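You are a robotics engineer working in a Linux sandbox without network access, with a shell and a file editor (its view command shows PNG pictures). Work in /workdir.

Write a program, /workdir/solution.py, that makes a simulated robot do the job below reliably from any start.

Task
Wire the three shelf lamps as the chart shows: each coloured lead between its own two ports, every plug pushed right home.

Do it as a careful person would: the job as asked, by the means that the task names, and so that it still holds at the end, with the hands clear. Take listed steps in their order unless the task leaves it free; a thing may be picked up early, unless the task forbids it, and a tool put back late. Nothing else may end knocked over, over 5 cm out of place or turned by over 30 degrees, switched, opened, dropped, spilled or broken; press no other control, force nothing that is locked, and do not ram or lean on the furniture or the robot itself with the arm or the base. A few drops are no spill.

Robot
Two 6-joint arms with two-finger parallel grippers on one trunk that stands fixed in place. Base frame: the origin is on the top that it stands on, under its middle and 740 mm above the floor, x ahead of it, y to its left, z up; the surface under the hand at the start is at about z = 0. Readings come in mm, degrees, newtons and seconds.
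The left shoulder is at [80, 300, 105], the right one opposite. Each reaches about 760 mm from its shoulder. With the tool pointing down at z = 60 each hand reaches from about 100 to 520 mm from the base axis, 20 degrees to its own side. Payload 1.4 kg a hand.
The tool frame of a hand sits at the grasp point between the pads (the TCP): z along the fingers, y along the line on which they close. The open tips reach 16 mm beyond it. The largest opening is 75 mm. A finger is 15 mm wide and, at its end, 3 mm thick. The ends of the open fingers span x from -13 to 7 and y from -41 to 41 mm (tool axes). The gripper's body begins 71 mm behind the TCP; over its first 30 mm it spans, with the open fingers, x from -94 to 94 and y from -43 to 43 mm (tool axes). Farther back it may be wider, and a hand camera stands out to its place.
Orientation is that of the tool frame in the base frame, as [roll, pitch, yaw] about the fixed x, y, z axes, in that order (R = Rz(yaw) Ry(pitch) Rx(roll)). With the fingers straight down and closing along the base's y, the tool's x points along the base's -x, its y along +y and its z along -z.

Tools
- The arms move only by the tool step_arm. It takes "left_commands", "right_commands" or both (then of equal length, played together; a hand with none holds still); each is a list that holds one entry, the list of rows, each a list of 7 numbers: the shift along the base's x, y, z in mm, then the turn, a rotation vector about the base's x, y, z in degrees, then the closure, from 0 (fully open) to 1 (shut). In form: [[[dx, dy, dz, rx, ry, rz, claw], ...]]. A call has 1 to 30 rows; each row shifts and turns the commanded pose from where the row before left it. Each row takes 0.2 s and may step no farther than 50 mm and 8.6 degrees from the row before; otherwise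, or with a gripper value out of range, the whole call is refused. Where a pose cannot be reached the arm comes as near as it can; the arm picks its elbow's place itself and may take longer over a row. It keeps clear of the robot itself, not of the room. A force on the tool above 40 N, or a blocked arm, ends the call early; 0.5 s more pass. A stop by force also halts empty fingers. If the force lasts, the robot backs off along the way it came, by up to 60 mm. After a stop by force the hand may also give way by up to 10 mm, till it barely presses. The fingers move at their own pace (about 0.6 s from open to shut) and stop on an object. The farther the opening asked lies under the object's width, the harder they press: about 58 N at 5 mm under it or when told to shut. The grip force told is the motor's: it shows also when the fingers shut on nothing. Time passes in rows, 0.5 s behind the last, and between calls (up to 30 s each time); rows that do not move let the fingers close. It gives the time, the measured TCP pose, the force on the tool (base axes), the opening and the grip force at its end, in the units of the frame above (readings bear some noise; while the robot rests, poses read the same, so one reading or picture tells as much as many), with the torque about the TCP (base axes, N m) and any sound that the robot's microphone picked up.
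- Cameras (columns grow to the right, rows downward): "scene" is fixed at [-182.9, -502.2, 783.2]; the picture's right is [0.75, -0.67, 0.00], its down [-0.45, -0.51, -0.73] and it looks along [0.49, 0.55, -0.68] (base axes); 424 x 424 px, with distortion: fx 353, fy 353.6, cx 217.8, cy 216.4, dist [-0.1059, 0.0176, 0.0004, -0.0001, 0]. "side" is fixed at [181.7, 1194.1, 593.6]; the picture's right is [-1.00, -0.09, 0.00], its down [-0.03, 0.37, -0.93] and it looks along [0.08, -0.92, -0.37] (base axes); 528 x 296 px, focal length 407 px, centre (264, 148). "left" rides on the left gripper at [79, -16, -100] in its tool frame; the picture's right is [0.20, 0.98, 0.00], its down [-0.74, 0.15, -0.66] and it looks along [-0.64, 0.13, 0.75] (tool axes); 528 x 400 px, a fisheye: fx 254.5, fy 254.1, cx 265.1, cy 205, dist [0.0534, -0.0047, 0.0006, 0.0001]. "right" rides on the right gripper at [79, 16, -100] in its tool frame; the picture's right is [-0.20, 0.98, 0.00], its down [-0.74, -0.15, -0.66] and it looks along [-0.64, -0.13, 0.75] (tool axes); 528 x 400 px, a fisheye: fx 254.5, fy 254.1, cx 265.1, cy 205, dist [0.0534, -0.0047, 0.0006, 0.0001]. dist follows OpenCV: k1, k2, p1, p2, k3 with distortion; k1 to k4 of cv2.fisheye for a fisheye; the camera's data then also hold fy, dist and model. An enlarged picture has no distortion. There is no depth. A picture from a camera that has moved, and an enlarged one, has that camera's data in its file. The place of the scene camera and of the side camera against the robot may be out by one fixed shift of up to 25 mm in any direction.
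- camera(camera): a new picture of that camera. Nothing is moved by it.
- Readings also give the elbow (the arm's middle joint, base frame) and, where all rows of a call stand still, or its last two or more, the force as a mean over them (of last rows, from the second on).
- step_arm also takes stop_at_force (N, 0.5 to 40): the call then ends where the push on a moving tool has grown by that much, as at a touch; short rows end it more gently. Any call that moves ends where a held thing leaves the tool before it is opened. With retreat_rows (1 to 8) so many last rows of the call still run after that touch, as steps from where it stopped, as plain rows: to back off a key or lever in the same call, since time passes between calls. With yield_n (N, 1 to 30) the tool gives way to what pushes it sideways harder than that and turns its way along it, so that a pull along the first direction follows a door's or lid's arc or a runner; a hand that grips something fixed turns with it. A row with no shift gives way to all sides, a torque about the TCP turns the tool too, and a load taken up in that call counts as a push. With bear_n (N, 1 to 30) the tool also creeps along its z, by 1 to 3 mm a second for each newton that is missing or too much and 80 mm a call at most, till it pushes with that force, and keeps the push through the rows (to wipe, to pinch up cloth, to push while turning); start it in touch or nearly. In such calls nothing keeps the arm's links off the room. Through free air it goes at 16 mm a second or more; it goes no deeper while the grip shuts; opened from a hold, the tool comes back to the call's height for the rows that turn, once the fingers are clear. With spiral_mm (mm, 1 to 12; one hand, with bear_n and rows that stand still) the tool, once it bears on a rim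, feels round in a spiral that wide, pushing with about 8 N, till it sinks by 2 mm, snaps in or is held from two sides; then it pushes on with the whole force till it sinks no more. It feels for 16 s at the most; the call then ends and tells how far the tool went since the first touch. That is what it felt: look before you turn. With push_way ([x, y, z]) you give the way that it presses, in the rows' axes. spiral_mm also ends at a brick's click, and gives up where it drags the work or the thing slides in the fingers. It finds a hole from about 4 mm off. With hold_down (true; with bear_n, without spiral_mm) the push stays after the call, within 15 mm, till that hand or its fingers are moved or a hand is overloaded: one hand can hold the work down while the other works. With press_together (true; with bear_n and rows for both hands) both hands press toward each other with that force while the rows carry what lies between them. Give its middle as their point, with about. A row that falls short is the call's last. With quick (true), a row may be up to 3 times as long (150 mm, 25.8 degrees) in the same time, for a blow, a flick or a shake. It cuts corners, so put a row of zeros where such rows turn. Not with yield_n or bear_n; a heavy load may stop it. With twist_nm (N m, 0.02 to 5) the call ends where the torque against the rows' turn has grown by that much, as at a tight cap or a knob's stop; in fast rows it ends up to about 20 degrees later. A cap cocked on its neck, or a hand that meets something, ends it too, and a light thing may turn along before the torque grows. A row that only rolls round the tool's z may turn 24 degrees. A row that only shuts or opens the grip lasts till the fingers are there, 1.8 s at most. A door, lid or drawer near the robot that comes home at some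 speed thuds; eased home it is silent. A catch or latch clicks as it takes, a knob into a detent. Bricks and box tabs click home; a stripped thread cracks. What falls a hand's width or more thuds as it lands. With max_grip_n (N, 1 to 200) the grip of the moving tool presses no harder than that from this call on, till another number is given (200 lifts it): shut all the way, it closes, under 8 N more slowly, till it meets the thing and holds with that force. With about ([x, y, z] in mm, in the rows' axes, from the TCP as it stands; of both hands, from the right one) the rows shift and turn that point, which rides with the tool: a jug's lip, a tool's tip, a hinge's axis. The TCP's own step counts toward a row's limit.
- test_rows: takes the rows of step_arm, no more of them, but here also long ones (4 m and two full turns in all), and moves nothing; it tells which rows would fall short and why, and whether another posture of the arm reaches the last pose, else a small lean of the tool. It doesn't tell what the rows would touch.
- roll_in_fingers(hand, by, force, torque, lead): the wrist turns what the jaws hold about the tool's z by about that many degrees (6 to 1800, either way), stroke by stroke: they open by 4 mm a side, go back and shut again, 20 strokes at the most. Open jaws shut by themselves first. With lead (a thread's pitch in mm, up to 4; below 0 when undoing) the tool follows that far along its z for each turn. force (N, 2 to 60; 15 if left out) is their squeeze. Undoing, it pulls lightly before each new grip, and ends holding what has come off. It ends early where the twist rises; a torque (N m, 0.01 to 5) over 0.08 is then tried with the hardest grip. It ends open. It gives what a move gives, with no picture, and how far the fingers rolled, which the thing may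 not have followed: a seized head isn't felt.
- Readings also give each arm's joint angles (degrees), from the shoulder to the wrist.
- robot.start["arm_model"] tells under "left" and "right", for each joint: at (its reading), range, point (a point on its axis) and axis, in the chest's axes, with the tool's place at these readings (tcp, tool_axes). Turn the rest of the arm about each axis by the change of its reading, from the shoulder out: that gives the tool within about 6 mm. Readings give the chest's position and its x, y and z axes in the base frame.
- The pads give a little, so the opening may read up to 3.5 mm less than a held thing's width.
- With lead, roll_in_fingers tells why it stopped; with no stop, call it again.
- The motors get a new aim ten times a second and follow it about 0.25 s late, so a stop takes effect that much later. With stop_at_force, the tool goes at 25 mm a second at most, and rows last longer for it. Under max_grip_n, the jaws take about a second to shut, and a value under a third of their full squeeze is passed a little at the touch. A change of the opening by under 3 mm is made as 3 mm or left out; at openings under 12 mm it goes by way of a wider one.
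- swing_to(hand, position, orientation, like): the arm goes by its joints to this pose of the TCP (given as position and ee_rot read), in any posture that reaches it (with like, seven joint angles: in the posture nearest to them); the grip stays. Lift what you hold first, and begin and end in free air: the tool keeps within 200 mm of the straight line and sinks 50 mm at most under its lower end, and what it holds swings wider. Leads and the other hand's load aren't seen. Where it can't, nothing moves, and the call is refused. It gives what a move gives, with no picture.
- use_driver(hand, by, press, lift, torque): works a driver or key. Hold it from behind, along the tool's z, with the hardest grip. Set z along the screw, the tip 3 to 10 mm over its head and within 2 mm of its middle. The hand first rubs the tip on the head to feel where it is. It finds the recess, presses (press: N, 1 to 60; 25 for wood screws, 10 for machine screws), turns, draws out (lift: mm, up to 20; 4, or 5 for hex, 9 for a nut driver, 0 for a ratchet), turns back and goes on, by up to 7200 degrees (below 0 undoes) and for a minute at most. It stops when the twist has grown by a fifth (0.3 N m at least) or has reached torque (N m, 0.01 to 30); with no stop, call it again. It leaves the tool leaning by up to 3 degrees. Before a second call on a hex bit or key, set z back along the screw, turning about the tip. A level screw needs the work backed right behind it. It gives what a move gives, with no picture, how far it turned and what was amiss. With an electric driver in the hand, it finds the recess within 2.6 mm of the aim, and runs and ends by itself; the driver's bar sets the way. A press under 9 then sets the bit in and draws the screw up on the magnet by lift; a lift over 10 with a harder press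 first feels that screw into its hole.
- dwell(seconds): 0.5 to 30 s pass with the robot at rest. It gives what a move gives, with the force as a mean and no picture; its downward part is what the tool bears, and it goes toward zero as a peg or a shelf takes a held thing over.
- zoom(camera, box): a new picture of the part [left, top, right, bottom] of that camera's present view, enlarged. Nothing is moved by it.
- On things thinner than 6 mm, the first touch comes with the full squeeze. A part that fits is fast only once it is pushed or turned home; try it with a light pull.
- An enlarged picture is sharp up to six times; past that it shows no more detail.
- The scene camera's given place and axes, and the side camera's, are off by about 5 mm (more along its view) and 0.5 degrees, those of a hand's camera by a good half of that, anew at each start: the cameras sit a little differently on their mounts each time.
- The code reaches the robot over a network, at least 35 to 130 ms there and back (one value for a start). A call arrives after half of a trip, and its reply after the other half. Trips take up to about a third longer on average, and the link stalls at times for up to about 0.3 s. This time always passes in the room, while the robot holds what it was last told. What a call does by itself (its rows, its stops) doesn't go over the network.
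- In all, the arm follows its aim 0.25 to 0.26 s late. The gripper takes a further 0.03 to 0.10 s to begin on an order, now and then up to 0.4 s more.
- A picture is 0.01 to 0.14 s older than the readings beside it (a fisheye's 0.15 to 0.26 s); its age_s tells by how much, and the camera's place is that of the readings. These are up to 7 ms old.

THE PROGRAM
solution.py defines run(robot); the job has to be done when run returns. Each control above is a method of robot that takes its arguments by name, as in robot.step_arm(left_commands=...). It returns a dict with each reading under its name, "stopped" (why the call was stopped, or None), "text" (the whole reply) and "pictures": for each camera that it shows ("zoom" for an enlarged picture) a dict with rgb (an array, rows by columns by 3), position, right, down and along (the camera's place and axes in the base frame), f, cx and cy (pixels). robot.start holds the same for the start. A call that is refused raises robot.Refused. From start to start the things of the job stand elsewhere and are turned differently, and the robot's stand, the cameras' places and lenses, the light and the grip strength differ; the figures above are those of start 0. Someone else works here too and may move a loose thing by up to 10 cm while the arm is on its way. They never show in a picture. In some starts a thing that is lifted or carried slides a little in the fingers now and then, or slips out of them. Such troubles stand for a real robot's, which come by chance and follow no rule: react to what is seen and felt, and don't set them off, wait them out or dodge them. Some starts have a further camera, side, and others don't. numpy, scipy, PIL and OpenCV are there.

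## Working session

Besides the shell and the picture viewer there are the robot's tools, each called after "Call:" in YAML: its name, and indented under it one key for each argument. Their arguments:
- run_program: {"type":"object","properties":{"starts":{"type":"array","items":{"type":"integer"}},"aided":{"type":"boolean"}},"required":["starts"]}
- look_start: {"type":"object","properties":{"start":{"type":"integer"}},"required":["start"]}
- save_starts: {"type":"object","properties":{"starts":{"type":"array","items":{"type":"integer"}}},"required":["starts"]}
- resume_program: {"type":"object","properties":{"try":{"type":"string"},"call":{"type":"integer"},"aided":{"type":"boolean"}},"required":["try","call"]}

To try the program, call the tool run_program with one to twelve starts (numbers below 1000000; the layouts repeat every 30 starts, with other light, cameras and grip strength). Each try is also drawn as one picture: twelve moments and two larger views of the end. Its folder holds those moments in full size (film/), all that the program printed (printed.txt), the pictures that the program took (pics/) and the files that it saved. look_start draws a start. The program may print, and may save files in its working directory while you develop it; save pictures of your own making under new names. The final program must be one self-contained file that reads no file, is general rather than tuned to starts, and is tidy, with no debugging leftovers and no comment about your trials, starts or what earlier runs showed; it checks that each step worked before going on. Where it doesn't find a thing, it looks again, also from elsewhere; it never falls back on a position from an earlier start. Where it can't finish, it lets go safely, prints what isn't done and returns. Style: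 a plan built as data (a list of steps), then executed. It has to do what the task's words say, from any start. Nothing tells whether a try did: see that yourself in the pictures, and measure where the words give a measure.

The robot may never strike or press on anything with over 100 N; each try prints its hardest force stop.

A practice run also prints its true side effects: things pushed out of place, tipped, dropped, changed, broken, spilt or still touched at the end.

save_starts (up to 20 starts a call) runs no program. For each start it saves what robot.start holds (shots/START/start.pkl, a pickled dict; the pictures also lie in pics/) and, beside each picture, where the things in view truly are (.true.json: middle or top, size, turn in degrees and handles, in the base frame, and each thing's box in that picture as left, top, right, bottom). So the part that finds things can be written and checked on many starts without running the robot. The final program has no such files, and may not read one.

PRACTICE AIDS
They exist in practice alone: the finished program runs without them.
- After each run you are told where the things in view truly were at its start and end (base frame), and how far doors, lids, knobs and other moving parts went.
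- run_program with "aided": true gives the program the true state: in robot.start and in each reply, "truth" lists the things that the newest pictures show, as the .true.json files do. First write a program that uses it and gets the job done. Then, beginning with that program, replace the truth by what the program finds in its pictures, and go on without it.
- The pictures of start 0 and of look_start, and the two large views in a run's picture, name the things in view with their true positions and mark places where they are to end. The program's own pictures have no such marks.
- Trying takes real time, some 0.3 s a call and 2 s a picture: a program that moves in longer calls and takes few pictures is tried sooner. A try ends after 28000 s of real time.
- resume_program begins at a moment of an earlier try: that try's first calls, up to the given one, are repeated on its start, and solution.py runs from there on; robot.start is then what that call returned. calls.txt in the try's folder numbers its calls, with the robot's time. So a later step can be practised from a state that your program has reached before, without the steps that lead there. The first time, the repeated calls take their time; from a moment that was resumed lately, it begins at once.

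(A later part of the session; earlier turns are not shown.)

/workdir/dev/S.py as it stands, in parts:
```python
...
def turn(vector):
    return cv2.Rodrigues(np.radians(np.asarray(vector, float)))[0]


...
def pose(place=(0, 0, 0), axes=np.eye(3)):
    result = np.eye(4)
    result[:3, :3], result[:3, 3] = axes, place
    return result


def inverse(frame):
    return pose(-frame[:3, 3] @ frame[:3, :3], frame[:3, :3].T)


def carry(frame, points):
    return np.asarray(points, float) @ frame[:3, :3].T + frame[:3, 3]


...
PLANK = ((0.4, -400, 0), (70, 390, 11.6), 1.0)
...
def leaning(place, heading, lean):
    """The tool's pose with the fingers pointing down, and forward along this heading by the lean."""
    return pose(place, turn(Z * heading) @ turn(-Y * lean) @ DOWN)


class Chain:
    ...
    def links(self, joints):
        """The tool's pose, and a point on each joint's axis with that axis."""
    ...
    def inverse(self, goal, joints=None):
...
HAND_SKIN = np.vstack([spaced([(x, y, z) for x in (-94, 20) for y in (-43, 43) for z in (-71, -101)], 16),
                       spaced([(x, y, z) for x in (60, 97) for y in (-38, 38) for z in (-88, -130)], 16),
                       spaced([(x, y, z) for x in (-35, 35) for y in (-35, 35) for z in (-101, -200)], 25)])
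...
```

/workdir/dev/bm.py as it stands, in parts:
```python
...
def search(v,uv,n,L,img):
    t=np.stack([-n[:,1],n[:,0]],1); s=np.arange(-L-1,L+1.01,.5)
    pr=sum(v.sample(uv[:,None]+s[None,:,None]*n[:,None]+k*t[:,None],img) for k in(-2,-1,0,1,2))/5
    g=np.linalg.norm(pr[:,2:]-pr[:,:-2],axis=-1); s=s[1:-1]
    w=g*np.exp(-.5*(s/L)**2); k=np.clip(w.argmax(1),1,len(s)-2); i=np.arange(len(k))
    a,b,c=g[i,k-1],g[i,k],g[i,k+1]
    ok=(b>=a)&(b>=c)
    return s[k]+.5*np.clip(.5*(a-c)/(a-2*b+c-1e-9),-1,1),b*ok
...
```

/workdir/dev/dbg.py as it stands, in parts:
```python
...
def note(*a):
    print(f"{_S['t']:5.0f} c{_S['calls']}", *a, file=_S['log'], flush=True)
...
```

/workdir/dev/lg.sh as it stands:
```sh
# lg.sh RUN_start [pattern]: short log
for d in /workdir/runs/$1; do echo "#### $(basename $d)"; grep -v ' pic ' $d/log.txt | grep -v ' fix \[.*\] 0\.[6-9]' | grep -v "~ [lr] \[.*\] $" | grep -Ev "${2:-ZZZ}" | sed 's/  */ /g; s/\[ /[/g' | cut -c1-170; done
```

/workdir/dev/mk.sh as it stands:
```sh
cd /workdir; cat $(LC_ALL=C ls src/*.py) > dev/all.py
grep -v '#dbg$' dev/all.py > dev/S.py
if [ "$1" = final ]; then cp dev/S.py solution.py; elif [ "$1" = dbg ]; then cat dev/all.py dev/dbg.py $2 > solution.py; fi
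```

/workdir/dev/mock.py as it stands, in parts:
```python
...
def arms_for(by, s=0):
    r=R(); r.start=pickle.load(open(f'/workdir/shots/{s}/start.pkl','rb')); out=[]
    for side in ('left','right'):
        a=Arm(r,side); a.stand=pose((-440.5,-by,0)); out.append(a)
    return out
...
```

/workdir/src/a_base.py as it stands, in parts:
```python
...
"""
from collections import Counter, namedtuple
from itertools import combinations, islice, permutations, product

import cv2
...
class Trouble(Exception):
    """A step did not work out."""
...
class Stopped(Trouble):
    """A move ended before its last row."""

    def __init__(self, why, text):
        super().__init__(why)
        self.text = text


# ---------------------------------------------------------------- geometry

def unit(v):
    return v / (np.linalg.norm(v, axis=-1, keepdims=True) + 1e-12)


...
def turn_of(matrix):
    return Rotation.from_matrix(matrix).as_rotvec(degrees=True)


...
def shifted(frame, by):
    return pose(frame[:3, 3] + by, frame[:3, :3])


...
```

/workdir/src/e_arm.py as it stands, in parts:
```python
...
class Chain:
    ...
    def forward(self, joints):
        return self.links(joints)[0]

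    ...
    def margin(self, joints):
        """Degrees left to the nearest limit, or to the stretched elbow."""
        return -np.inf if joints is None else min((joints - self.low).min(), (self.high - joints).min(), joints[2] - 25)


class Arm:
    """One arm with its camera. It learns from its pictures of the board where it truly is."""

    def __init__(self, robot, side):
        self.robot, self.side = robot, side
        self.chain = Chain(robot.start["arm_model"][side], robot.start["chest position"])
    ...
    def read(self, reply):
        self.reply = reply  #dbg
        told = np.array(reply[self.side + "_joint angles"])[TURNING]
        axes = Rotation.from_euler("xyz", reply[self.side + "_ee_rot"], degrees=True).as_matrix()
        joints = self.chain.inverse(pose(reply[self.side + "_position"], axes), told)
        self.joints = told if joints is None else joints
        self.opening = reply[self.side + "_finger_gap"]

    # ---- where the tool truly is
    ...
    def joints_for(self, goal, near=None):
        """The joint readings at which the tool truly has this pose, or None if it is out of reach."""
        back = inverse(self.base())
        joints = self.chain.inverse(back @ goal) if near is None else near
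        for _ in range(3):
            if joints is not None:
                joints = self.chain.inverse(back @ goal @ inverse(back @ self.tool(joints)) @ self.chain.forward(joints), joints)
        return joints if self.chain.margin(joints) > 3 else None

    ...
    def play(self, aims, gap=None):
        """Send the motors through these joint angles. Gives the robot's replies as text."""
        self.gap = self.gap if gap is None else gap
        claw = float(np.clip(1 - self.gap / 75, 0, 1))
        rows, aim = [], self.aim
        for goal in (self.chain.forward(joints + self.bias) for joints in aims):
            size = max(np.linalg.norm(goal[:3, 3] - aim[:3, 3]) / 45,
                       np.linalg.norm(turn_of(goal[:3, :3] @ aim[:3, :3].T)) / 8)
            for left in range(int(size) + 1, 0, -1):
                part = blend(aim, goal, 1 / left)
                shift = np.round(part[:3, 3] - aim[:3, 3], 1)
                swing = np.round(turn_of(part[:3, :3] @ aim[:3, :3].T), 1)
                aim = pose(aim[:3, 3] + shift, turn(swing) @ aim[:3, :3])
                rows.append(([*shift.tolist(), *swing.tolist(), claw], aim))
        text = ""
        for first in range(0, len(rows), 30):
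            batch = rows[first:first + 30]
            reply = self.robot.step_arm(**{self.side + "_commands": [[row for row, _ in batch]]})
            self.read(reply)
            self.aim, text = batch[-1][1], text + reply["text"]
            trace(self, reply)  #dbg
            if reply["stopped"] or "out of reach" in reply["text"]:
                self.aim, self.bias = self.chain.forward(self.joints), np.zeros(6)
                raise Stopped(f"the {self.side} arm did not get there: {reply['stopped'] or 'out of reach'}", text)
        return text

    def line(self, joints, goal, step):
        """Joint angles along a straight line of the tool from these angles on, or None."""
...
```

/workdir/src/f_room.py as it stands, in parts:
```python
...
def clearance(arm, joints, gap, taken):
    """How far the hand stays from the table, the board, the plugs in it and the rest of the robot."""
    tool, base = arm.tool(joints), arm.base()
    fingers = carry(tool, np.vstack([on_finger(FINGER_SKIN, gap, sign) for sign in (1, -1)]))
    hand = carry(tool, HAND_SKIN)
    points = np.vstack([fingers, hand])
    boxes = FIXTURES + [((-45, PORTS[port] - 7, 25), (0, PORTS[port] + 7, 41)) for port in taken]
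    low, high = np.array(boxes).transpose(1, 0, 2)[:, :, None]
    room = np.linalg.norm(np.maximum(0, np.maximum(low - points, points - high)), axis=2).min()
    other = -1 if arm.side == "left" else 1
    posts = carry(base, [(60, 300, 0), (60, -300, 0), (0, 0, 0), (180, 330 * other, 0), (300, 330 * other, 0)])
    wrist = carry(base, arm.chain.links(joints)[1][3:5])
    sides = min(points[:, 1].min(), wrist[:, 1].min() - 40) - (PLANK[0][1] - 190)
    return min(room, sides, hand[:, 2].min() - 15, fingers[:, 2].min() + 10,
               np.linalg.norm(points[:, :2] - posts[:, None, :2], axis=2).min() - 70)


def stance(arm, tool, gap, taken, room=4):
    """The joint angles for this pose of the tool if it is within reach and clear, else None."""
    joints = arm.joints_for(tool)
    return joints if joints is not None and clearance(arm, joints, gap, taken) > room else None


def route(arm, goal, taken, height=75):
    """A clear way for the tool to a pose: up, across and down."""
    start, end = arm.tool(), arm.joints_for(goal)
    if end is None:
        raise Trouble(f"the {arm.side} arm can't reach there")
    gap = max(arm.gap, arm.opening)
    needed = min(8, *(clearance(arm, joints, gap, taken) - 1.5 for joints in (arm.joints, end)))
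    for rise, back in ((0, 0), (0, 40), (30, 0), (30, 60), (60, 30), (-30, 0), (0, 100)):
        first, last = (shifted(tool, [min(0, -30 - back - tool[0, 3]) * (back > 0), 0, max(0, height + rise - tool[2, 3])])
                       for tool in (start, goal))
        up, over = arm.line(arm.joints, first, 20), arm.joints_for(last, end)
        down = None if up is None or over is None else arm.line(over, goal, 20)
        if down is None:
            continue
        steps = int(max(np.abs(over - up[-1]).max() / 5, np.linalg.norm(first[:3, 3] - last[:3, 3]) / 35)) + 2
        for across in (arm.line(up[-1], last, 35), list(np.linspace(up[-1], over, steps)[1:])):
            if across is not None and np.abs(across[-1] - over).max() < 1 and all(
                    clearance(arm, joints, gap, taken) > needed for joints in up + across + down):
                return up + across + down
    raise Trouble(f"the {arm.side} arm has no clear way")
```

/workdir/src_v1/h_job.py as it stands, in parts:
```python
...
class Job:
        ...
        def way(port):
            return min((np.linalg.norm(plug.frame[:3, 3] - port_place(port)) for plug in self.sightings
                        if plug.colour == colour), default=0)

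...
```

```bash
cd /workdir; sh dev/lg.sh '021_start0' 'line \[|down \[|touch|errors|mount|chart|board' | head -190
```

```text
#### 021_start0
 6 c3 == look over the left side
 15 c9 seen ora[-42. -86.9]-2/0.99 red[-79.1 210.5]20/0.97 bla[-161.7 -114. ]-29/0.94 blu[-143.5 242. ]-19/0.93 bla[-119.3 -35.5]-27/0.89 blu[-115. 327.8]-20/0.88
 19 c11 seen blu[-143.7 239.8]-19/1.00 blu[-115.3 326.1]-17/0.99 red[-49.7 124. ]18/0.97 red[-78.8 209.5]19/0.96 ora[-39.7 2.7]-4/0.95
 28 c15 == look over the right side
 37 c21 seen red[-50.2 123.9]19/0.96 yel[-66.6 -320.1]-15/0.95 bla[-161.1 -115.4]-28/0.94 bla[-120.2 -36.7]-28/0.92 yel[-89.9 -408.8]-19/0.86 ora[-41.9 -89.1]-4/0.84
 41 c23 seen yel[-66.9 -320.2]-16/0.95 yel[-91.2 -403.2]-10/0.89 ora[-43.5 -91.9]-12/0.85
 46 c25 plan power out dimmer in green lamp splitter 3 brass lamp splitter 2 splitter in dimmer out splitter 1 white lamp
 46 c25 == put a red plug into power out
 52 c28 seen blu[-115.2 326.6]-18/1.00 red[-49. 124.4]19/0.97 red[-78.1 209.7]19/0.97
 52 c29 top [-78. 209.9] 19 0.98 0 0
 52 c29 pinch Pinch(along=16, gap=28.0, tips=2.5) 0.0
 52 c29 grasp ('left', (35, False, True))
 56 c32 hover [-1.3 0.3 -0. 0. 0. -0.1] 0.99
 71 c39 shut 11.2 plug [2. 0.6 -0.5 -0. 0.4 0. ] 0.98
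 72 c41 hold [-0. 0.5 0.6 -0. -0.1 1.1] 1.0
 80 c46 hold [0.3 0.1 0.1 -0. -1.5 -0.1] 1.0
 94 c51 ~ l [-22.9 335.4 45.6] F [1.3, 0.0, -3.3] ['heard: snap', 'stopped in row 6 (left hand): the arm was blocked; the commanded pose is now the measured one']
 94 c51 pressed [1.5 335.7 34.4] True
 97 c53 == put a red plug into dimmer in
 100 c55 seen ora[-37.4 2. ]-3/0.98 red[-47.4 115.5]-34/0.98 ora[-41. -87.4]-2/0.96
 100 c56 top [-47.1 115.4] -34 1.0 0 0
 100 c56 pinch Pinch(along=16, gap=28.0, tips=2.5) 0.0
 100 c56 grasp ('left', (35, False, True))
 104 c59 hover [-0.3 0.1 0. -0. 0. 0.3] 0.98
 119 c66 shut 11.6 plug [-1.7 -0.7 0.3 -0. 1.2 0.1] 0.98
 120 c68 hold [0.4 0.1 0. -0. -1.2 0.3] 0.95
 128 c73 hold [1.5 0.1 -0.5 0. -0.3 0.2] 1.0
 142 c78 ~ l [-19.6 242.8 46.2] F [1.6, -1.2, -3.1] ['heard: snap', 'stopped in row 6 (left hand): the arm was blocked; the commanded pose is now the measured one']
 142 c78 pressed [1.1 242.9 33.6] True
 145 c80 == put a orange plug into green lamp
 151 c83 seen ora[-41.9 -87.5]-2/1.00 ora[-36.7 2.4]-3/0.97
 151 c84 top [-41.7 -87.4] -3 0.99 0 0
 151 c84 pinch Pinch(along=16, gap=28.0, tips=2.5) 0.0
 151 c84 grasp ('right', (35, False, True))
 155 c87 hover [-0.7 0.5 -0. -0. 0. 1.1] 0.74
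 170 c94 shut 11.6 plug [3. -2.8 -0.2 -0. -1.7 -1. ] 0.84
 171 c96 hold [-0.3 -0.4 0.4 -0. -0.3 -0.1] 1.0
 182 c102 hold [0. -0.1 -0.2 -0. 1.1 -0.4] 1.0
 194 c106 ~ r [-22.9 -339.2 45.2] F [1.0, 0.0, -4.7] ['heard: snap', 'stopped in row 6 (right hand): the arm was blocked; the commanded pose is now the measured one']
 194 c106 pressed [2.8 -339.3 34. ] True
 197 c108 == put a orange plug into splitter 3
 200 c110 seen bla[-100.5 -104.8]-39/0.90
 207 c113 seen
 214 c116 seen ora[-60. 7.2]58/0.99 bla[-99.8 -104.3]-38/0.91 yel[-64.7 -320.9]-15/0.75
 217 c118 seen bla[-100.7 -104.3]-40/0.91
 220 c120 seen bla[-157.4 -118.7]-25/0.94 yel[-87.7 -408.4]-17/0.91 bla[-98.4 -105.5]-40/0.77
 227 c123 fix [0.9 -0.1 -0.5 -0.3 -0.2 0.2] 0.57 0
 227 c123 seen blu[-113.9 329.9]-20/0.90 bla[-159.9 -114.4]-19/0.89 bla[-100.8 -104.1]-41/0.86 blu[-141.8 241.2]-20/0.77
 232 c126 seen yel[-91.5 -406.9]-17/0.98
 237 c129 seen blu[-114.6 326.3]-18/0.92
 242 c132 fix [-0.2 0.1 -1.3 -0.2 0.3 -0.1] 0.53 0
 242 c132 seen bla[-100.4 -106.2]-51/0.77 bla[-159.5 -115.1]-27/0.77 ora[-83.1 -23.2]-128/0.71 yel[-67.4 -320.9]-23/0.68
 247 c135 seen blu[-110.6 328.9]-20/0.92
 252 c138 seen yel[-90.2 -406.7]-17/0.93 yel[-65.7 -321.8]-21/0.90
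 258 c141 seen
 263 c144 seen
 268 c147 seen
 273 c149 seen bla[-100.6 -104.5]-41/0.92
 273 c149 drag [-75.7 -21.3] 59 [-40. 0. 0.]
 301 c160 shut 4.9
 313 c166 seen yel[-64.3 -322.4]-19/0.95 bla[-105.2 -114.4]-43/0.89
 320 c169 seen ora[-83.5 7.1]69/1.00
 323 c171 seen bla[-105.8 -114.3]-43/0.92
 330 c174 seen bla[-158.1 -118.1]-23/0.93 yel[-90.5 -407.4]-16/0.92 bla[-104.5 -115.5]-44/0.76 yel[-60.9 -325.5]-23/0.75
 336 c177 fix [0.4 0.3 -1.7 -0.6 0.5 0.6] 0.58 0
 336 c177 seen blu[-109.6 336.6]-20/0.89 bla[-160.6 -112.6]-20/0.89 blu[-139.8 245.7]-20/0.83 bla[-106.1 -112.4]-40/0.83
 342 c180 seen yel[-91.9 -407. ]-17/0.96 yel[-65.4 -320.8]-17/0.69
 347 c183 seen blu[-114.7 326.3]-18/0.91
 352 c186 fix [-0. 0.1 -0.4 -0. 0.1 0. ] 0.52 0
 352 c186 seen bla[-106.4 -115.3]-52/0.81 bla[-160.5 -117.8]-30/0.80 ora[-86.9 -0.1]68/0.73
 357 c189 seen blu[-109.7 329.6]-19/0.90
 362 c192 seen yel[-89.9 -406.7]-17/0.95 yel[-65.9 -321.6]-19/0.79
 368 c195 seen
 373 c198 fix [-0.2 -0.2 0.8 -0.2 -0. 0.1] 1.0 0
 373 c198 seen
 378 c201 seen
 383 c203 seen bla[-105.4 -112.9]-39/0.88
 383 c203 drag [-93. -22.2] 70 [-40. 0. 0.]
 388 c205 fix [1.6 4.5 2. 1.2 -0.6 0.3] 0.57 3
 402 c211 shut 11.7
 414 c217 seen yel[-64.9 -321.9]-20/0.96 bla[-121.8 -125.4]-54/0.91
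 421 c220 seen ora[-116. 5.9]78/1.00
 424 c222 seen bla[-121.3 -124.5]-50/0.91
 431 c225 seen bla[-158.3 -117.9]-23/0.93 yel[-66.3 -321.4]-15/0.92 yel[-92. -406.6]-14/0.82 bla[-121.6 -125.8]-53/0.79
 438 c228 fix [0.1 0.1 -2. -0.6 0.6 0.6] 0.57 0
 438 c228 seen ora[-115.1 8. ]77/0.99 bla[-160. -112.5]-19/0.89 blu[-109.4 336.4]-21/0.88 blu[-140.7 245.7]-22/0.86 bla[-122.5 -123.5]-50/0.84
 444 c231 seen yel[-91.4 -406.5]-16/0.99 yel[-63.8 -320.6]-20/0.87
 449 c234 seen blu[-114.5 326.1]-18/0.91
 454 c237 seen bla[-123.6 -122.4]-56/0.83 bla[-159.1 -114.9]-26/0.76
 459 c240 seen blu[-109.5 329.7]-20/0.92
 464 c243 seen yel[-90.3 -406.3]-16/0.96 yel[-67.8 -322.5]-20/0.63
 470 c246 seen
 475 c249 seen
 480 c252 seen
 485 c254 seen bla[-122. -124.8]-52/0.91
 485 c254 drag [-120.6 -26.8] 79 [-34.6 -20. 0. ]
 512 c264 shut 6.1
 524 c270 seen yel[-64.7 -322. ]-14/0.91 bla[-138. -147.7]-60/0.89
 528 c272 seen bla[-164.3 -128.4]-31/0.93 bla[-137.5 -148.4]-60/0.88 yel[-92. -407.7]-19/0.82
 535 c275 seen
 538 c277 fix [4.8 0.6 1.1 0. -0.3 0.3] 0.51 0
 538 c277 seen ora[-142.2 -10.1]86/1.00 blu[-113.6 331. ]-20/0.88 bla[-166.3 -125.2]-31/0.87 bla[-138.7 -147.3]-63/0.83 blu[-143.3 244.4]-18/0.76
 541 c279 seen bla[-138.4 -147.2]-60/0.91
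 548 c282 seen yel[-66. -320.2]-16/0.99 yel[-91.9 -407. ]-16/0.96
 551 c284 seen bla[-139.8 -147.7]-69/0.80 yel[-67.8 -319.1]-20/0.78
 556 c287 seen blu[-114.4 326.1]-18/0.92
 559 c289 seen blu[-115.8 323.2]-20/0.90
 564 c292 seen yel[-90.6 -405.9]-16/0.96
 567 c294 fix [-0.2 -0.8 0.8 -0.3 -0.1 -0.1] 1.0 0
 567 c294 seen
 573 c297 seen
 576 c299 seen
 580 c301 seen blu[-143.8 242. ]-20/0.91 bla[-138.2 -147.5]-60/0.90 bla[-164.3 -127.5]-29/0.90
 580 c301 drag [-141.7 -45.9] 88 [-0. -40. 0.]
 601 c309 shut 5.1
 614 c315 seen yel[-64.6 -322.2]-18/0.97 bla[-150.2 -175.5]-67/0.91
 617 c317 seen bla[-173.3 -152.7]-42/0.91 yel[-89.2 -407.1]-10/0.82
 624 c320 seen
 627 c322 fix [4.7 0.7 0.9 -0.1 -0.3 0.1] 0.45 0
 627 c322 seen ora[-137.8 -50.5]81/1.00 blu[-114.1 327.8]-19/0.87 blu[-143.9 239.9]-22/0.78
 634 c325 seen yel[-64.3 -322.7]-19/0.90 bla[-150.7 -175.8]-69/0.85
 637 c327 seen yel[-65.4 -320.2]-16/0.99 yel[-90.4 -407.2]-17/0.99
 640 c329 fix [-0.1 -0.2 -0.5 0.2 0.1 0. ] 0.47 0
 640 c329 seen ora[-135.6 -47.1]81/1.00 yel[-65.1 -319.7]-15/0.84 bla[-150.6 -174.5]-67/0.83 bla[-174.1 -150.2]-41/0.77
 645 c332 seen blu[-114.6 326.4]-18/0.93
 648 c334 seen blu[-116.7 325. ]-19/0.83
 653 c337 seen yel[-90.6 -406. ]-15/0.95
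 656 c339 seen
 662 c342 seen
 664 c344 seen
 670 c346 seen yel[-64.9 -320. ]-16/0.99 bla[-174.9 -151.2]-41/0.94 bla[-151. -175.4]-69/0.89
 670 c346 drag [-140.2 -86.6] 80 [-0. -40. 0.]
 700 c357 shut 4.9
 705 c360 !! the orange plug could not be taken
 708 c362 plan brass lamp splitter 2 splitter 1 white lamp splitter 3 splitter in dimmer out
 708 c362 == put a black plug into brass lamp
 712 c364 seen yel[-66.2 -321.5]-17/0.98 bla[-154. -190.7]-71/0.90 bla[-177.3 -162.9]-44/0.88 yel[-89.2 -408.7]-12/0.84
 712 c365 top [-177.4 -163. ] -44 0.89 394 491
 712 c365 pinch Pinch(along=16, gap=28.0, tips=2.5) 0.5
 712 c365 grasp ('left', (35, False, True))
 721 c368 fix [-9.4 -6.3 -12.8 -0.8 0.7 0.6] 0.59 0
 721 c369 hover [-0.9 -1.2 0. -0. 0. -0. ] 0.57
 736 c376 shut 11.4 plug [-6.9 -1.6 2.1 -0. 0.8 1.2] 0.91
 736 c376 draw out 17.0
 739 c379 hold [-0.2 -0.2 -0.3 0. 1.1 0.3] 0.88
 751 c385 hold [0.3 -0.1 0. -0. 0.1 0. ] 0.96
 751 c385 !! the black plug has slid too far in the fingers
 758 c389 plan splitter 3 splitter in dimmer out brass lamp splitter 2 splitter 1 white lamp
 758 c389 == put a orange plug into splitter 3
 764 c392 seen yel[-67.4 -322.1]-21/0.95 bla[-134.3 -179. ]-61/0.92
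 768 c394 seen yel[-91.6 -409.2]-18/0.89 bla[-88.4 114.3]35/0.84
 772 c396 seen yel[-66.1 -320. ]-16/1.00 yel[-91.1 -407.1]-17/0.99 bla[-149.3 -151.5]120/0.76
 778 c399 seen bla[-87.2 114.3]31/0.91 blu[-143.8 240. ]-20/0.83
 784 c402 seen ora[-124.9 -69.1]71/0.98 bla[-136.2 -177. ]-67/0.81 yel[-67.6 -320.5]-21/0.81
 789 c405 seen ora[-124.7 -73. ]69/1.00 blu[-113.5 330. ]-20/0.88 bla[-87.7 114.1]31/0.82 blu[-143. 242.7]-19/0.79
 795 c408 seen yel[-90.5 -406.4]-17/0.94 yel[-64.7 -311.9]1/0.64
 798 c410 seen
 802 c413 seen blu[-114.5 326.4]-18/0.92
 805 c415 seen bla[-88. 115.3]30/0.89 blu[-114.4 327.4]-20/0.84
 809 c417 seen
 812 c419 seen
 818 c422 seen yel[-64.7 -322.4]-18/0.96 bla[-134.2 -180.1]-61/0.88 bla[-86.8 114.8]30/0.82 yel[-89.8 -411.7]-20/0.78
 818 c422 drag [-133.6 -102. ] 70 [-69.3 -40. 0. ]
 839 c430 shut 11.7
 848 c435 seen yel[-91. -407.]-14/0.84 bla[-89.1 114.6]38/0.84
 852 c437 seen yel[-64.3 -322.3]-17/0.96 bla[-151.9 -186.3]-39/0.90
 856 c439 seen bla[-155.7 -185.9]-50/0.84 yel[-65.8 -320.4]-20/0.77
 860 c441 seen yel[-66.3 -320.4]-17/0.99 yel[-90.5 -406.9]-16/0.99
 865 c444 seen blu[-112.4 331.1]-21/0.91 bla[-87.4 114.8]32/0.80 blu[-140.1 244.1]-17/0.76
 868 c446 seen blu[-115.5 326.9]-21/0.93 bla[-87.3 114.8]32/0.92 blu[-145. 240.]-22/0.79
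 874 c449 seen
 877 c451 seen yel[-90.7 -405.9]-17/0.95 yel[-65.8 -319.9]-17/0.80
 882 c454 seen blu[-111.8 326.3]-20/0.90 bla[-88.4 115.4]31/0.84
 885 c456 seen blu[-114.6 326.4]-18/0.92
 889 c458 seen
 892 c460 seen
 897 c463 seen bla[-154.3 -186.5]-47/0.89 bla[-88.9 108.8]26/0.87 yel[-90.4 -408.6]-13/0.87
 897 c463 drag [-198.6 -174.5] 69 [-60. 0. 0.]
 917 c471 shut 2.0
 927 c476 seen yel[-66.2 -319.1]-10/0.94 bla[-180.6 -180.2]-52/0.85 bla[-89.3 114.5]37/0.85 yel[-91.4 -407.7]-17/0.81
 931 c478 seen bla[-181.6 -181.4]-62/0.84 yel[-65.8 -322.6]-20/0.76
 935 c480 seen yel[-64.7 -322.3]-20/0.94
 938 c482 seen yel[-66. -320.3]-16/1.00 yel[-91.2 -407.5]-17/0.98
 944 c485 fix [0.7 -0. -0.4 -0.2 0.2 0.4] 0.57 0
 944 c485 seen blu[-112. 332.5]-20/0.89 bla[-87.6 115.9]32/0.82 blu[-142.6 244.9]-18/0.77
 947 c487 seen bla[-87.9 114.7]32/0.92 blu[-144.9 239.5]-22/0.82
 953 c490 seen
 956 c492 seen yel[-89.8 -406.1]-16/0.97 yel[-67.8 -318.8]-16/0.75
 961 c495 seen bla[-86.7 114.9]30/0.87 blu[-112.4 328.1]-19/0.84
```

```bash
cd /workdir/dev; sh mk.sh; cat > t30.py <<'E'
from mock import *
import re
a=arms_for(0)[0]; a.stand=pose((-900,0,0))
print(a.chain.low,a.chain.high,a.chain.points)
for l in open('/workdir/runs/024_start0/log.txt'):
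    if 'PROBE' not in l: continue
    b,lean,rel,z=map(int,l.split('PROBE')[1].split()[:4]); m=re.search(r'\(row (\d+): ([^;]*); short by ([\d.]+)',l)
    r=330-8*(int(m[1])-1)+float(m[3]) if m else 114
    g=leaning(np.array([60,300,z])+turn(Z*b)@X*r,b+rel,lean); j=a.chain.inverse(g)
    if j is None: print(b,lean,rel,z,r,None); continue
    pts=carry(g,HAND_SKIN); d=np.linalg.norm(pts[:,:2]-[60,300],axis=1); low=pts[:,2]<175
    print(b,lean,rel,z,'LIMIT' if m else 'free ',r,j.round(),'post',d.min().round(),pts[d.argmin(),2].round(),'low',d[low].min().round() if low.any() else '', 'wrist',np.linalg.norm(a.chain.links(j)[1][3:5]-a.chain.points[1],axis=1).round(), 'ctr',np.linalg.norm(pts[:,:2],axis=1).min().round())
E
python t30.py
```

```text
[-148.  -88.    2.  -88.    2. -118.] [173. 118. 175.  88. 178. 118.] [[ 60.1 299.8  64. ]
 [ 80.1 299.6 104.9]
 [190.9 298.5 344.6]
 [442.9 296.1 355.9]
 [482.6 295.7 282. ]
 [443.1 295.5 246.6]]
-50 0 -45 20 LIMIT 141.0 [ 60. -17. 144.  54.  90. -35.] post 62.0 108.0 low 62.0 wrist [227. 220.] ctr 143.0
-50 0 -45 100 free  114 [ 62. -28. 131.  77.  90. -33.] post 43.0 209.0 low 71.0 wrist [274. 241.] ctr 148.0
-50 0 0 20 LIMIT 163.0 [ 50.  -9. 138.  52.  90.  -0.] post 66.0 129.0 low 66.0 wrist [249. 248.] ctr 196.0
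-50 0 0 100 free  114 [ 50. -26. 130.  76.  90.  -0.] post 17.0 209.0 low 94.0 wrist [277. 245.] ctr 196.0
-50 0 45 20 free  114 [ 38. -24. 148.  57.  90.  33.] post 43.0 129.0 low 43.0 wrist [204. 191.] ctr 186.0
-50 0 45 100 free  114 [ 38. -28. 131.  77.  90.  33.] post 43.0 209.0 low 71.0 wrist [270. 236.] ctr 186.0
-50 35 -45 20 LIMIT 157.0 [ 30. -38. 156.  46.  59. -60.] post 73.0 51.0 low 73.0 wrist [170. 168.] ctr 187.0
-50 35 -45 100 free  114 [ 20. -48. 140.  78.  56. -72.] post 38.0 171.0 low 38.0 wrist [235. 193.] ctr 200.0
-50 35 0 20 LIMIT 238.0 [ 50. -26. 153.  18.  90.  -0.] post 84.0 71.0 low 84.0 wrist [185. 222.] ctr 196.0
-50 35 0 100 LIMIT 203.0 [ 50. -40. 140.  45.  90.  -0.] post 50.0 151.0 low 50.0 wrist [235. 243.] ctr 196.0
-50 35 45 20 LIMIT 126.0 [ 77. -47. 158.  56. 123.  68.] post 48.0 91.0 low 48.0 wrist [167. 155.] ctr 177.0
-50 35 45 100 free  114 [ 80. -48. 140.  78. 124.  72.] post 38.0 171.0 low 38.0 wrist [240. 203.] ctr 185.0
0 0 -45 20 LIMIT 125.0 [ 11. -21. 146.  55.  90. -34.] post 50.0 140.0 low 50.0 wrist [209. 197.] ctr 300.0
0 0 -45 100 free  114 [ 12. -28. 131.  77.  90. -33.] post 43.0 209.0 low 71.0 wrist [268. 233.] ctr 292.0
0 0 0 20 LIMIT 164.0 [ -0.  -9. 137.  52.  90.  -0.] post 67.0 129.0 low 67.0 wrist [244. 242.] ctr 291.0
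0 0 0 100 free  114 [ -0. -26. 130.  76.  90.  -0.] post 17.0 209.0 low 94.0 wrist [273. 240.] ctr 273.0
0 0 45 20 free  114 [-12. -24. 148.  57.  90.  33.] post 43.0 129.0 low 43.0 wrist [202. 187.] ctr 244.0
0 0 45 100 free  114 [-12. -28. 131.  77.  90.  33.] post 43.0 209.0 low 71.0 wrist [268. 233.] ctr 244.0
0 35 -45 20 LIMIT 166.0 [-19. -36. 155.  44.  59. -59.] post 79.0 81.0 low 79.0 wrist [173. 174.] ctr 329.0
0 35 -45 100 free  114 [-30. -48. 140.  78.  56. -72.] post 38.0 171.0 low 38.0 wrist [236. 195.] ctr 297.0
0 35 0 20 LIMIT 203.0 [ -0. -37. 158.  25.  90.  -0.] post 50.0 71.0 low 50.0 wrist [159. 185.] ctr 284.0
0 35 0 100 LIMIT 204.0 [ -0. -40. 140.  45.  90.  -0.] post 51.0 151.0 low 51.0 wrist [232. 238.] ctr 284.0
0 35 45 20 LIMIT 126.0 [ 26. -47. 158.  56. 123.  68.] post 48.0 91.0 low 48.0 wrist [161. 143.] ctr 194.0
0 35 45 100 free  114 [ 30. -48. 140.  78. 124.  72.] post 38.0 171.0 low 38.0 wrist [236. 194.] ctr 188.0
45 0 -45 20 LIMIT 126.0 [-34. -21. 146.  55.  90. -34.] post 51.0 140.0 low 51.0 wrist [212. 201.] ctr 355.0
45 0 -45 100 free  114 [-33. -28. 131.  77.  90. -33.] post 43.0 209.0 low 71.0 wrist [270. 236.] ctr 345.0
45 0 0 20 LIMIT 165.0 [-45.  -9. 137.  51.  90.  -0.] post 68.0 129.0 low 68.0 wrist [250. 249.] ctr 348.0
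45 0 0 100 free  114 [-45. -26. 130.  76.  90.  -0.] post 17.0 209.0 low 94.0 wrist [276. 245.] ctr 302.0
45 0 45 20 LIMIT 135.0 [-56. -19. 144.  54.  90.  34.] post 57.0 108.0 low 57.0 wrist [222. 214.] ctr 321.0
45 0 45 100 free  114 [-57. -28. 131.  77.  90.  33.] post 43.0 209.0 low 71.0 wrist [273. 240.] ctr 302.0
45 35 -45 20 LIMIT 205.0 [-59. -25. 150.  35.  60. -54.] post 107.0 59.0 low 107.0 wrist [199. 216.] ctr 410.0
45 35 -45 100 free  114 [-75. -48. 140.  78.  56. -72.] post 38.0 171.0 low 38.0 wrist [239. 202.] ctr 343.0
45 35 0 20 LIMIT 204.0 [-45. -37. 158.  24.  90.  -0.] post 51.0 71.0 low 51.0 wrist [164. 192.] ctr 332.0
45 35 0 100 LIMIT 206.0 [-45. -39. 140.  44.  90.  -0.] post 53.0 151.0 low 53.0 wrist [236. 244.] ctr 334.0
45 35 45 20 LIMIT 149.0 [-24. -41. 156.  48. 122.  62.] post 67.0 69.0 low 67.0 wrist [167. 161.] ctr 282.0
45 35 45 100 free  114 [-15. -48. 140.  78. 124.  72.] post 38.0 171.0 low 38.0 wrist [235. 193.] ctr 249.0
```

```bash
cd /workdir; grep -h -B2 -A3 'out of reach' runs/021*/log.txt | grep -v ' pic ' | sed 's/  */ /g' | cut -c1-420 | head -40; grep -h '!!' runs/021*/log.txt | cut -d'!' -f3 | sort | uniq -c | sort -rn
```

```text
 2618 c1365 cable on top
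 2620 c1366 draw out 25
 2622 c1367 ~ l [-207.5 437.7 29.7] F [4.5, 3.0, -0.1] ["left hand out of reach, approached as far as the arm can: row 4 (row 4: the arm would meet the robot's body; short by 3.0 mm and 0.0 degrees)"]
 2622 c1367 !! the left arm did not get there: out of reach
 2624 c1369 ~ l [-207.6 437.3 29.5] F [3.8, 2.8, 0.0] ["left hand out of reach, approached as far as the arm can: row 1 (row 1: the arm would meet the robot's body; short by 11.0 mm and 1.0 degrees)"]
 2627 c1371 plan splitter in dimmer out splitter 3
 2627 c1371 == put a blue plug into splitter in
 2630 c1373 fix [-0. -0.3 0.4 -0.2 0.1 0.1] 0.84 0
--
 2691 c1408 cable on top
 2692 c1409 draw out 25
 2694 c1410 ~ l [-227.6 469. 19.8] F [4.4, 5.1, 0.1] ["left hand out of reach, approached as far as the arm can: row 3 (row 3: the arm would meet the robot's body; short by 5.0 mm and 0.0 degrees)"]
 2694 c1410 !! the left arm did not get there: out of reach
 2697 c1412 plan splitter 3 splitter in dimmer out
 2697 c1412 == put a orange plug into splitter 3
 2704 c1415 fix [ 0.2 -0. 0.3 -0.1 -0.1 -0. ] 0.86 2
--
 2808 c1480 cable on top
 2809 c1481 draw out 25
 2810 c1482 ~ l [-227.7 472.1 25.1] F [3.4, 3.2, -0.6] ["left hand out of reach, approached as far as the arm can: row 3 (row 3: the arm would meet the robot's body; short by 4.0 mm and 0.0 degrees)"]
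 2810 c1482 !! the left arm did not get there: out of reach
 2813 c1484 plan splitter 3 splitter in dimmer out
 2813 c1484 == put a orange plug into splitter 3
 2820 c1487 fix [ 0.6 -0.1 -0. 0.1 -0. -0.2] 0.88 2
--
 2932 c1554 cable on top
 2933 c1555 draw out 25
 2934 c1556 ~ l [-213.4 447.4 25.4] F [4.6, 3.3, 1.3] ["left hand out of reach, approached as far as the arm can: row 3 (row 3: the arm would meet the robot's body; short by 7.0 mm and 0.0 degrees)"]
 2934 c1556 !! the left arm did not get there: out of reach
 2938 c1558 plan splitter in dimmer out
 2938 c1558 == put a blue plug into splitter in
 2941 c1560 fix [-0. -0.4 0.4 -0.2 0.1 0. ] 0.9 0
--
 2965 c1575 cable on top
 2966 c1576 draw out 25
 2968 c1577 ~ l [-214.2 450.2 23.8] F [5.0, 3.3, 0.0] ["left hand out of reach, approached as far as the arm can: row 3 (row 3: the arm would meet the robot's body; short by 5.0 mm and 0.0 degrees)"]
 2968 c1577 !! the left arm did not get there: out of reach
 2971 c1579 plan dimmer out
 2971 c1579 == put a blue plug into dimmer out
 2974 c1581 fix [ 0.1 -0.3 0.5 -0.2 -0. -0. ] 0.86 0
     80  the right arm has no clear way
     54  another cable lies over the blue plug
     23  the left arm did not get there: out of reach
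     22  the left arm has no clear way
     11  the orange plug could not be taken
      5  the black plug has slid too far in the fingers
      4  the black plug did not go into splitter 2
      3  the orange plug has slid too far in the fingers
      2  the right arm can't go that way
      2  the fingers did not get down to the lead
      1  the orange plug did not go into splitter 3
      1  the left arm did not get there: stopped in row 2 (left hand): the force on the tool passed its limit at 40 N (the readings are from after the stop); the commanded pose is now the measured one
      1  the fingers missed the orange cable
      1  the blue plug could not be taken
      1  the blue lead has no free stretch
      1  the black plug did not go into brass lamp
```

```bash
cd /workdir; cp -r src src_v3; python - <<'E'
import re
def sub(f,a,b,n=1):
    s=open(f).read(); assert s.count(a)>=1,(f,a); open(f,'w').write(s.replace(a,b) if n==0 else s.replace(a,b,n))
A,Ar,R,J,P='src/a_base.py','src/e_arm.py','src/f_room.py','src/h_job.py','src/i_plan.py'
sub(A,'''    """A move ended before its last row."""

    def __init__(self, why, text):
        super().__init__(why)
        self.text = text
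''','''    """A move ended before its last row."""

    def __init__(self, why, text):
        super().__init__(why)
        self.text = text


class Short(Stopped):
    """A move ended where the arm can reach no farther."""
''')
sub(A,'from collections import Counter, namedtuple\n','from collections import Counter, namedtuple\nfrom contextlib import suppress\n')
sub(Ar,'''        """Degrees left to the nearest limit, or to the stretched elbow."""
        return -np.inf if joints is None else min((joints - self.low).min(), (self.high - joints).min(), joints[2] - 25)
''','''        """Degrees left to the nearest limit, or to the stretched elbow."""
        return min((joints - self.low).min(), (self.high - joints).min(), (joints[2] - 18) / 2)

    def cramped(self, joints):
        """Whether the hand is so near its own shoulder that only the robot can tell if it is clear."""
        hand = carry(self.forward(joints), HAND_SKIN)
        near = np.linalg.norm(hand[:, :2] - self.points[0, :2], axis=1) < 80
        return joints[2] > 144 or (near & (hand[:, 2] < 180)).any()
''')
sub(Ar,'return joints if self.chain.margin(joints) > 3 else None','return joints if joints is not None and self.chain.margin(joints) > 0 else None')
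sub(Ar,'''        self.opening = reply[self.side + "_finger_gap"]
''','''        self.opening, self.time = reply[self.side + "_finger_gap"], reply["time"]
''')
sub(Ar,'''                raise Stopped(f"the {self.side} arm did not get there: {reply['stopped'] or 'out of reach'}", text)
        return text
''','''                if reply["stopped"]:
                    raise Stopped(f"the {self.side} arm was stopped ({reply['stopped']})", text)
                raise Short(f"the {self.side} arm fell short", text)
        return text

    def hindered(self, path):
        """Whether the robot finds that the arm would meet its body on a path, or a little nearer in."""
        if not any(map(self.chain.cramped, path)):
            return False
        rows, aim = [], self.aim
        for joints in path[::-len(path) // 15][::-1]:
            goal = self.chain.forward(joints)
            goal = shifted(goal, 7 * unit((self.chain.points[0] - goal[:3, 3]) * [1, 1, 0]) * (len(path) == 1))
            rows.append([*(goal - aim)[:3, 3].tolist(), *turn_of(goal[:3, :3] @ aim[:3, :3].T).tolist(), 0.5])
            aim = goal
        text = self.robot.test_rows(**{self.side + "_commands": [rows]})["text"]
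        note("    test", len(path), text[:150])  #dbg
        return "fall short" in text
''')
s=open(R).read()
i=s.index('    other = -1 if arm.side'); 
s=s[:i]+'''    other = -1 if arm.side == "left" else 1
    posts = carry(base, [(0, 0, 0)] + [(x, 320 * other, 0) for x in (60, 180, 300)])
    wrist = carry(base, arm.chain.links(joints)[1][3:5])
    sides = min(points[:, 1].min(), wrist[:, 1].min() - 40) - (PLANK[0][1] - 190)
    return min(room, sides, hand[:, 2].min() - 15, fingers[:, 2].min() + 10,
               np.linalg.norm(points[:, :2] - posts[:, None, :2], axis=2).min() - 70)


def stance(arm, tool, gap, taken, room=4):
    """The joint angles for this pose of the tool if it is within reach and clear, else None."""
    joints = arm.joints_for(tool)
    if joints is None or arm.chain.margin(joints) < 5 or clearance(arm, joints, gap, taken) < room:
        return None
    return None if arm.hindered([joints]) else joints


def ways(arm, goal, end, height):
    """Paths for the tool to a pose: up, across and down."""
    start = arm.tool()
    for rise, back in ((0, 0), (0, 40), (30, 0), (30, 60), (60, 0), (60, 30), (-30, 0), (0, 100), (100, 0)):
        first, last = (shifted(tool, X * min(0, -30 - back - tool[0, 3]) * (back > 0) + Z * max(0, height + rise - tool[2, 3]))
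                       for tool in (start, goal))
        up, over = arm.line(arm.joints, first, 20), arm.joints_for(last, end)
        down = None if up is None or over is None else arm.line(over, goal, 20)
        if down is None:
            continue
        steps = int(max(np.abs(over - up[-1]).max() / 5, np.linalg.norm(first[:3, 3] - last[:3, 3]) / 35)) + 2
        for across in (arm.line(up[-1], last, 35), list(np.linspace(up[-1], over, steps)[1:])):
            if across is not None and np.abs(across[-1] - over).max() < 1:
                yield up + across + down


def route(arm, goal, taken, height=75):
    """The first path to a pose that keeps well clear, or else the one that keeps clearest."""
    end = arm.joints_for(goal)
    if end is None:
        raise Trouble(f"the {arm.side} arm can't reach there")
    gap, tight = max(arm.gap, arm.opening), []
    needed = min(8, *(clearance(arm, joints, gap, taken) - 1.5 for joints in (arm.joints, end)))
    for path in ways(arm, goal, end, height):
        room = min(clearance(arm, joints, gap, taken) for joints in path)
        if room > min(1, needed) and not arm.hindered(path):
            if room > needed:
                return path
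            tight.append((room, path))
    if not tight:
        raise Trouble(f"the {arm.side} arm has no clear way")
    return max(tight, key=lambda way: way[0])[1]
'''
open(R,'w').write(s)
E
grep -n "HAND_SKIN\|def spaced\|FINGER_SKIN" src/*.py
```

```text
src/e_arm.py:65:        hand = carry(self.forward(joints), HAND_SKIN)
src/f_room.py:5:def spaced(corners, pitch):
src/f_room.py:12:FINGER_SKIN = np.vstack([spaced(FINGER_PARTS[0], 7), spaced(FINGER_PARTS[1], 14),
src/f_room.py:14:HAND_SKIN = np.vstack([spaced([(x, y, z) for x in (-94, 20) for y in (-43, 43) for z in (-71, -101)], 16),
src/f_room.py:25:    fingers = carry(tool, np.vstack([on_finger(FINGER_SKIN, gap, sign) for sign in (1, -1)]))
src/f_room.py:26:    hand = carry(tool, HAND_SKIN)
```

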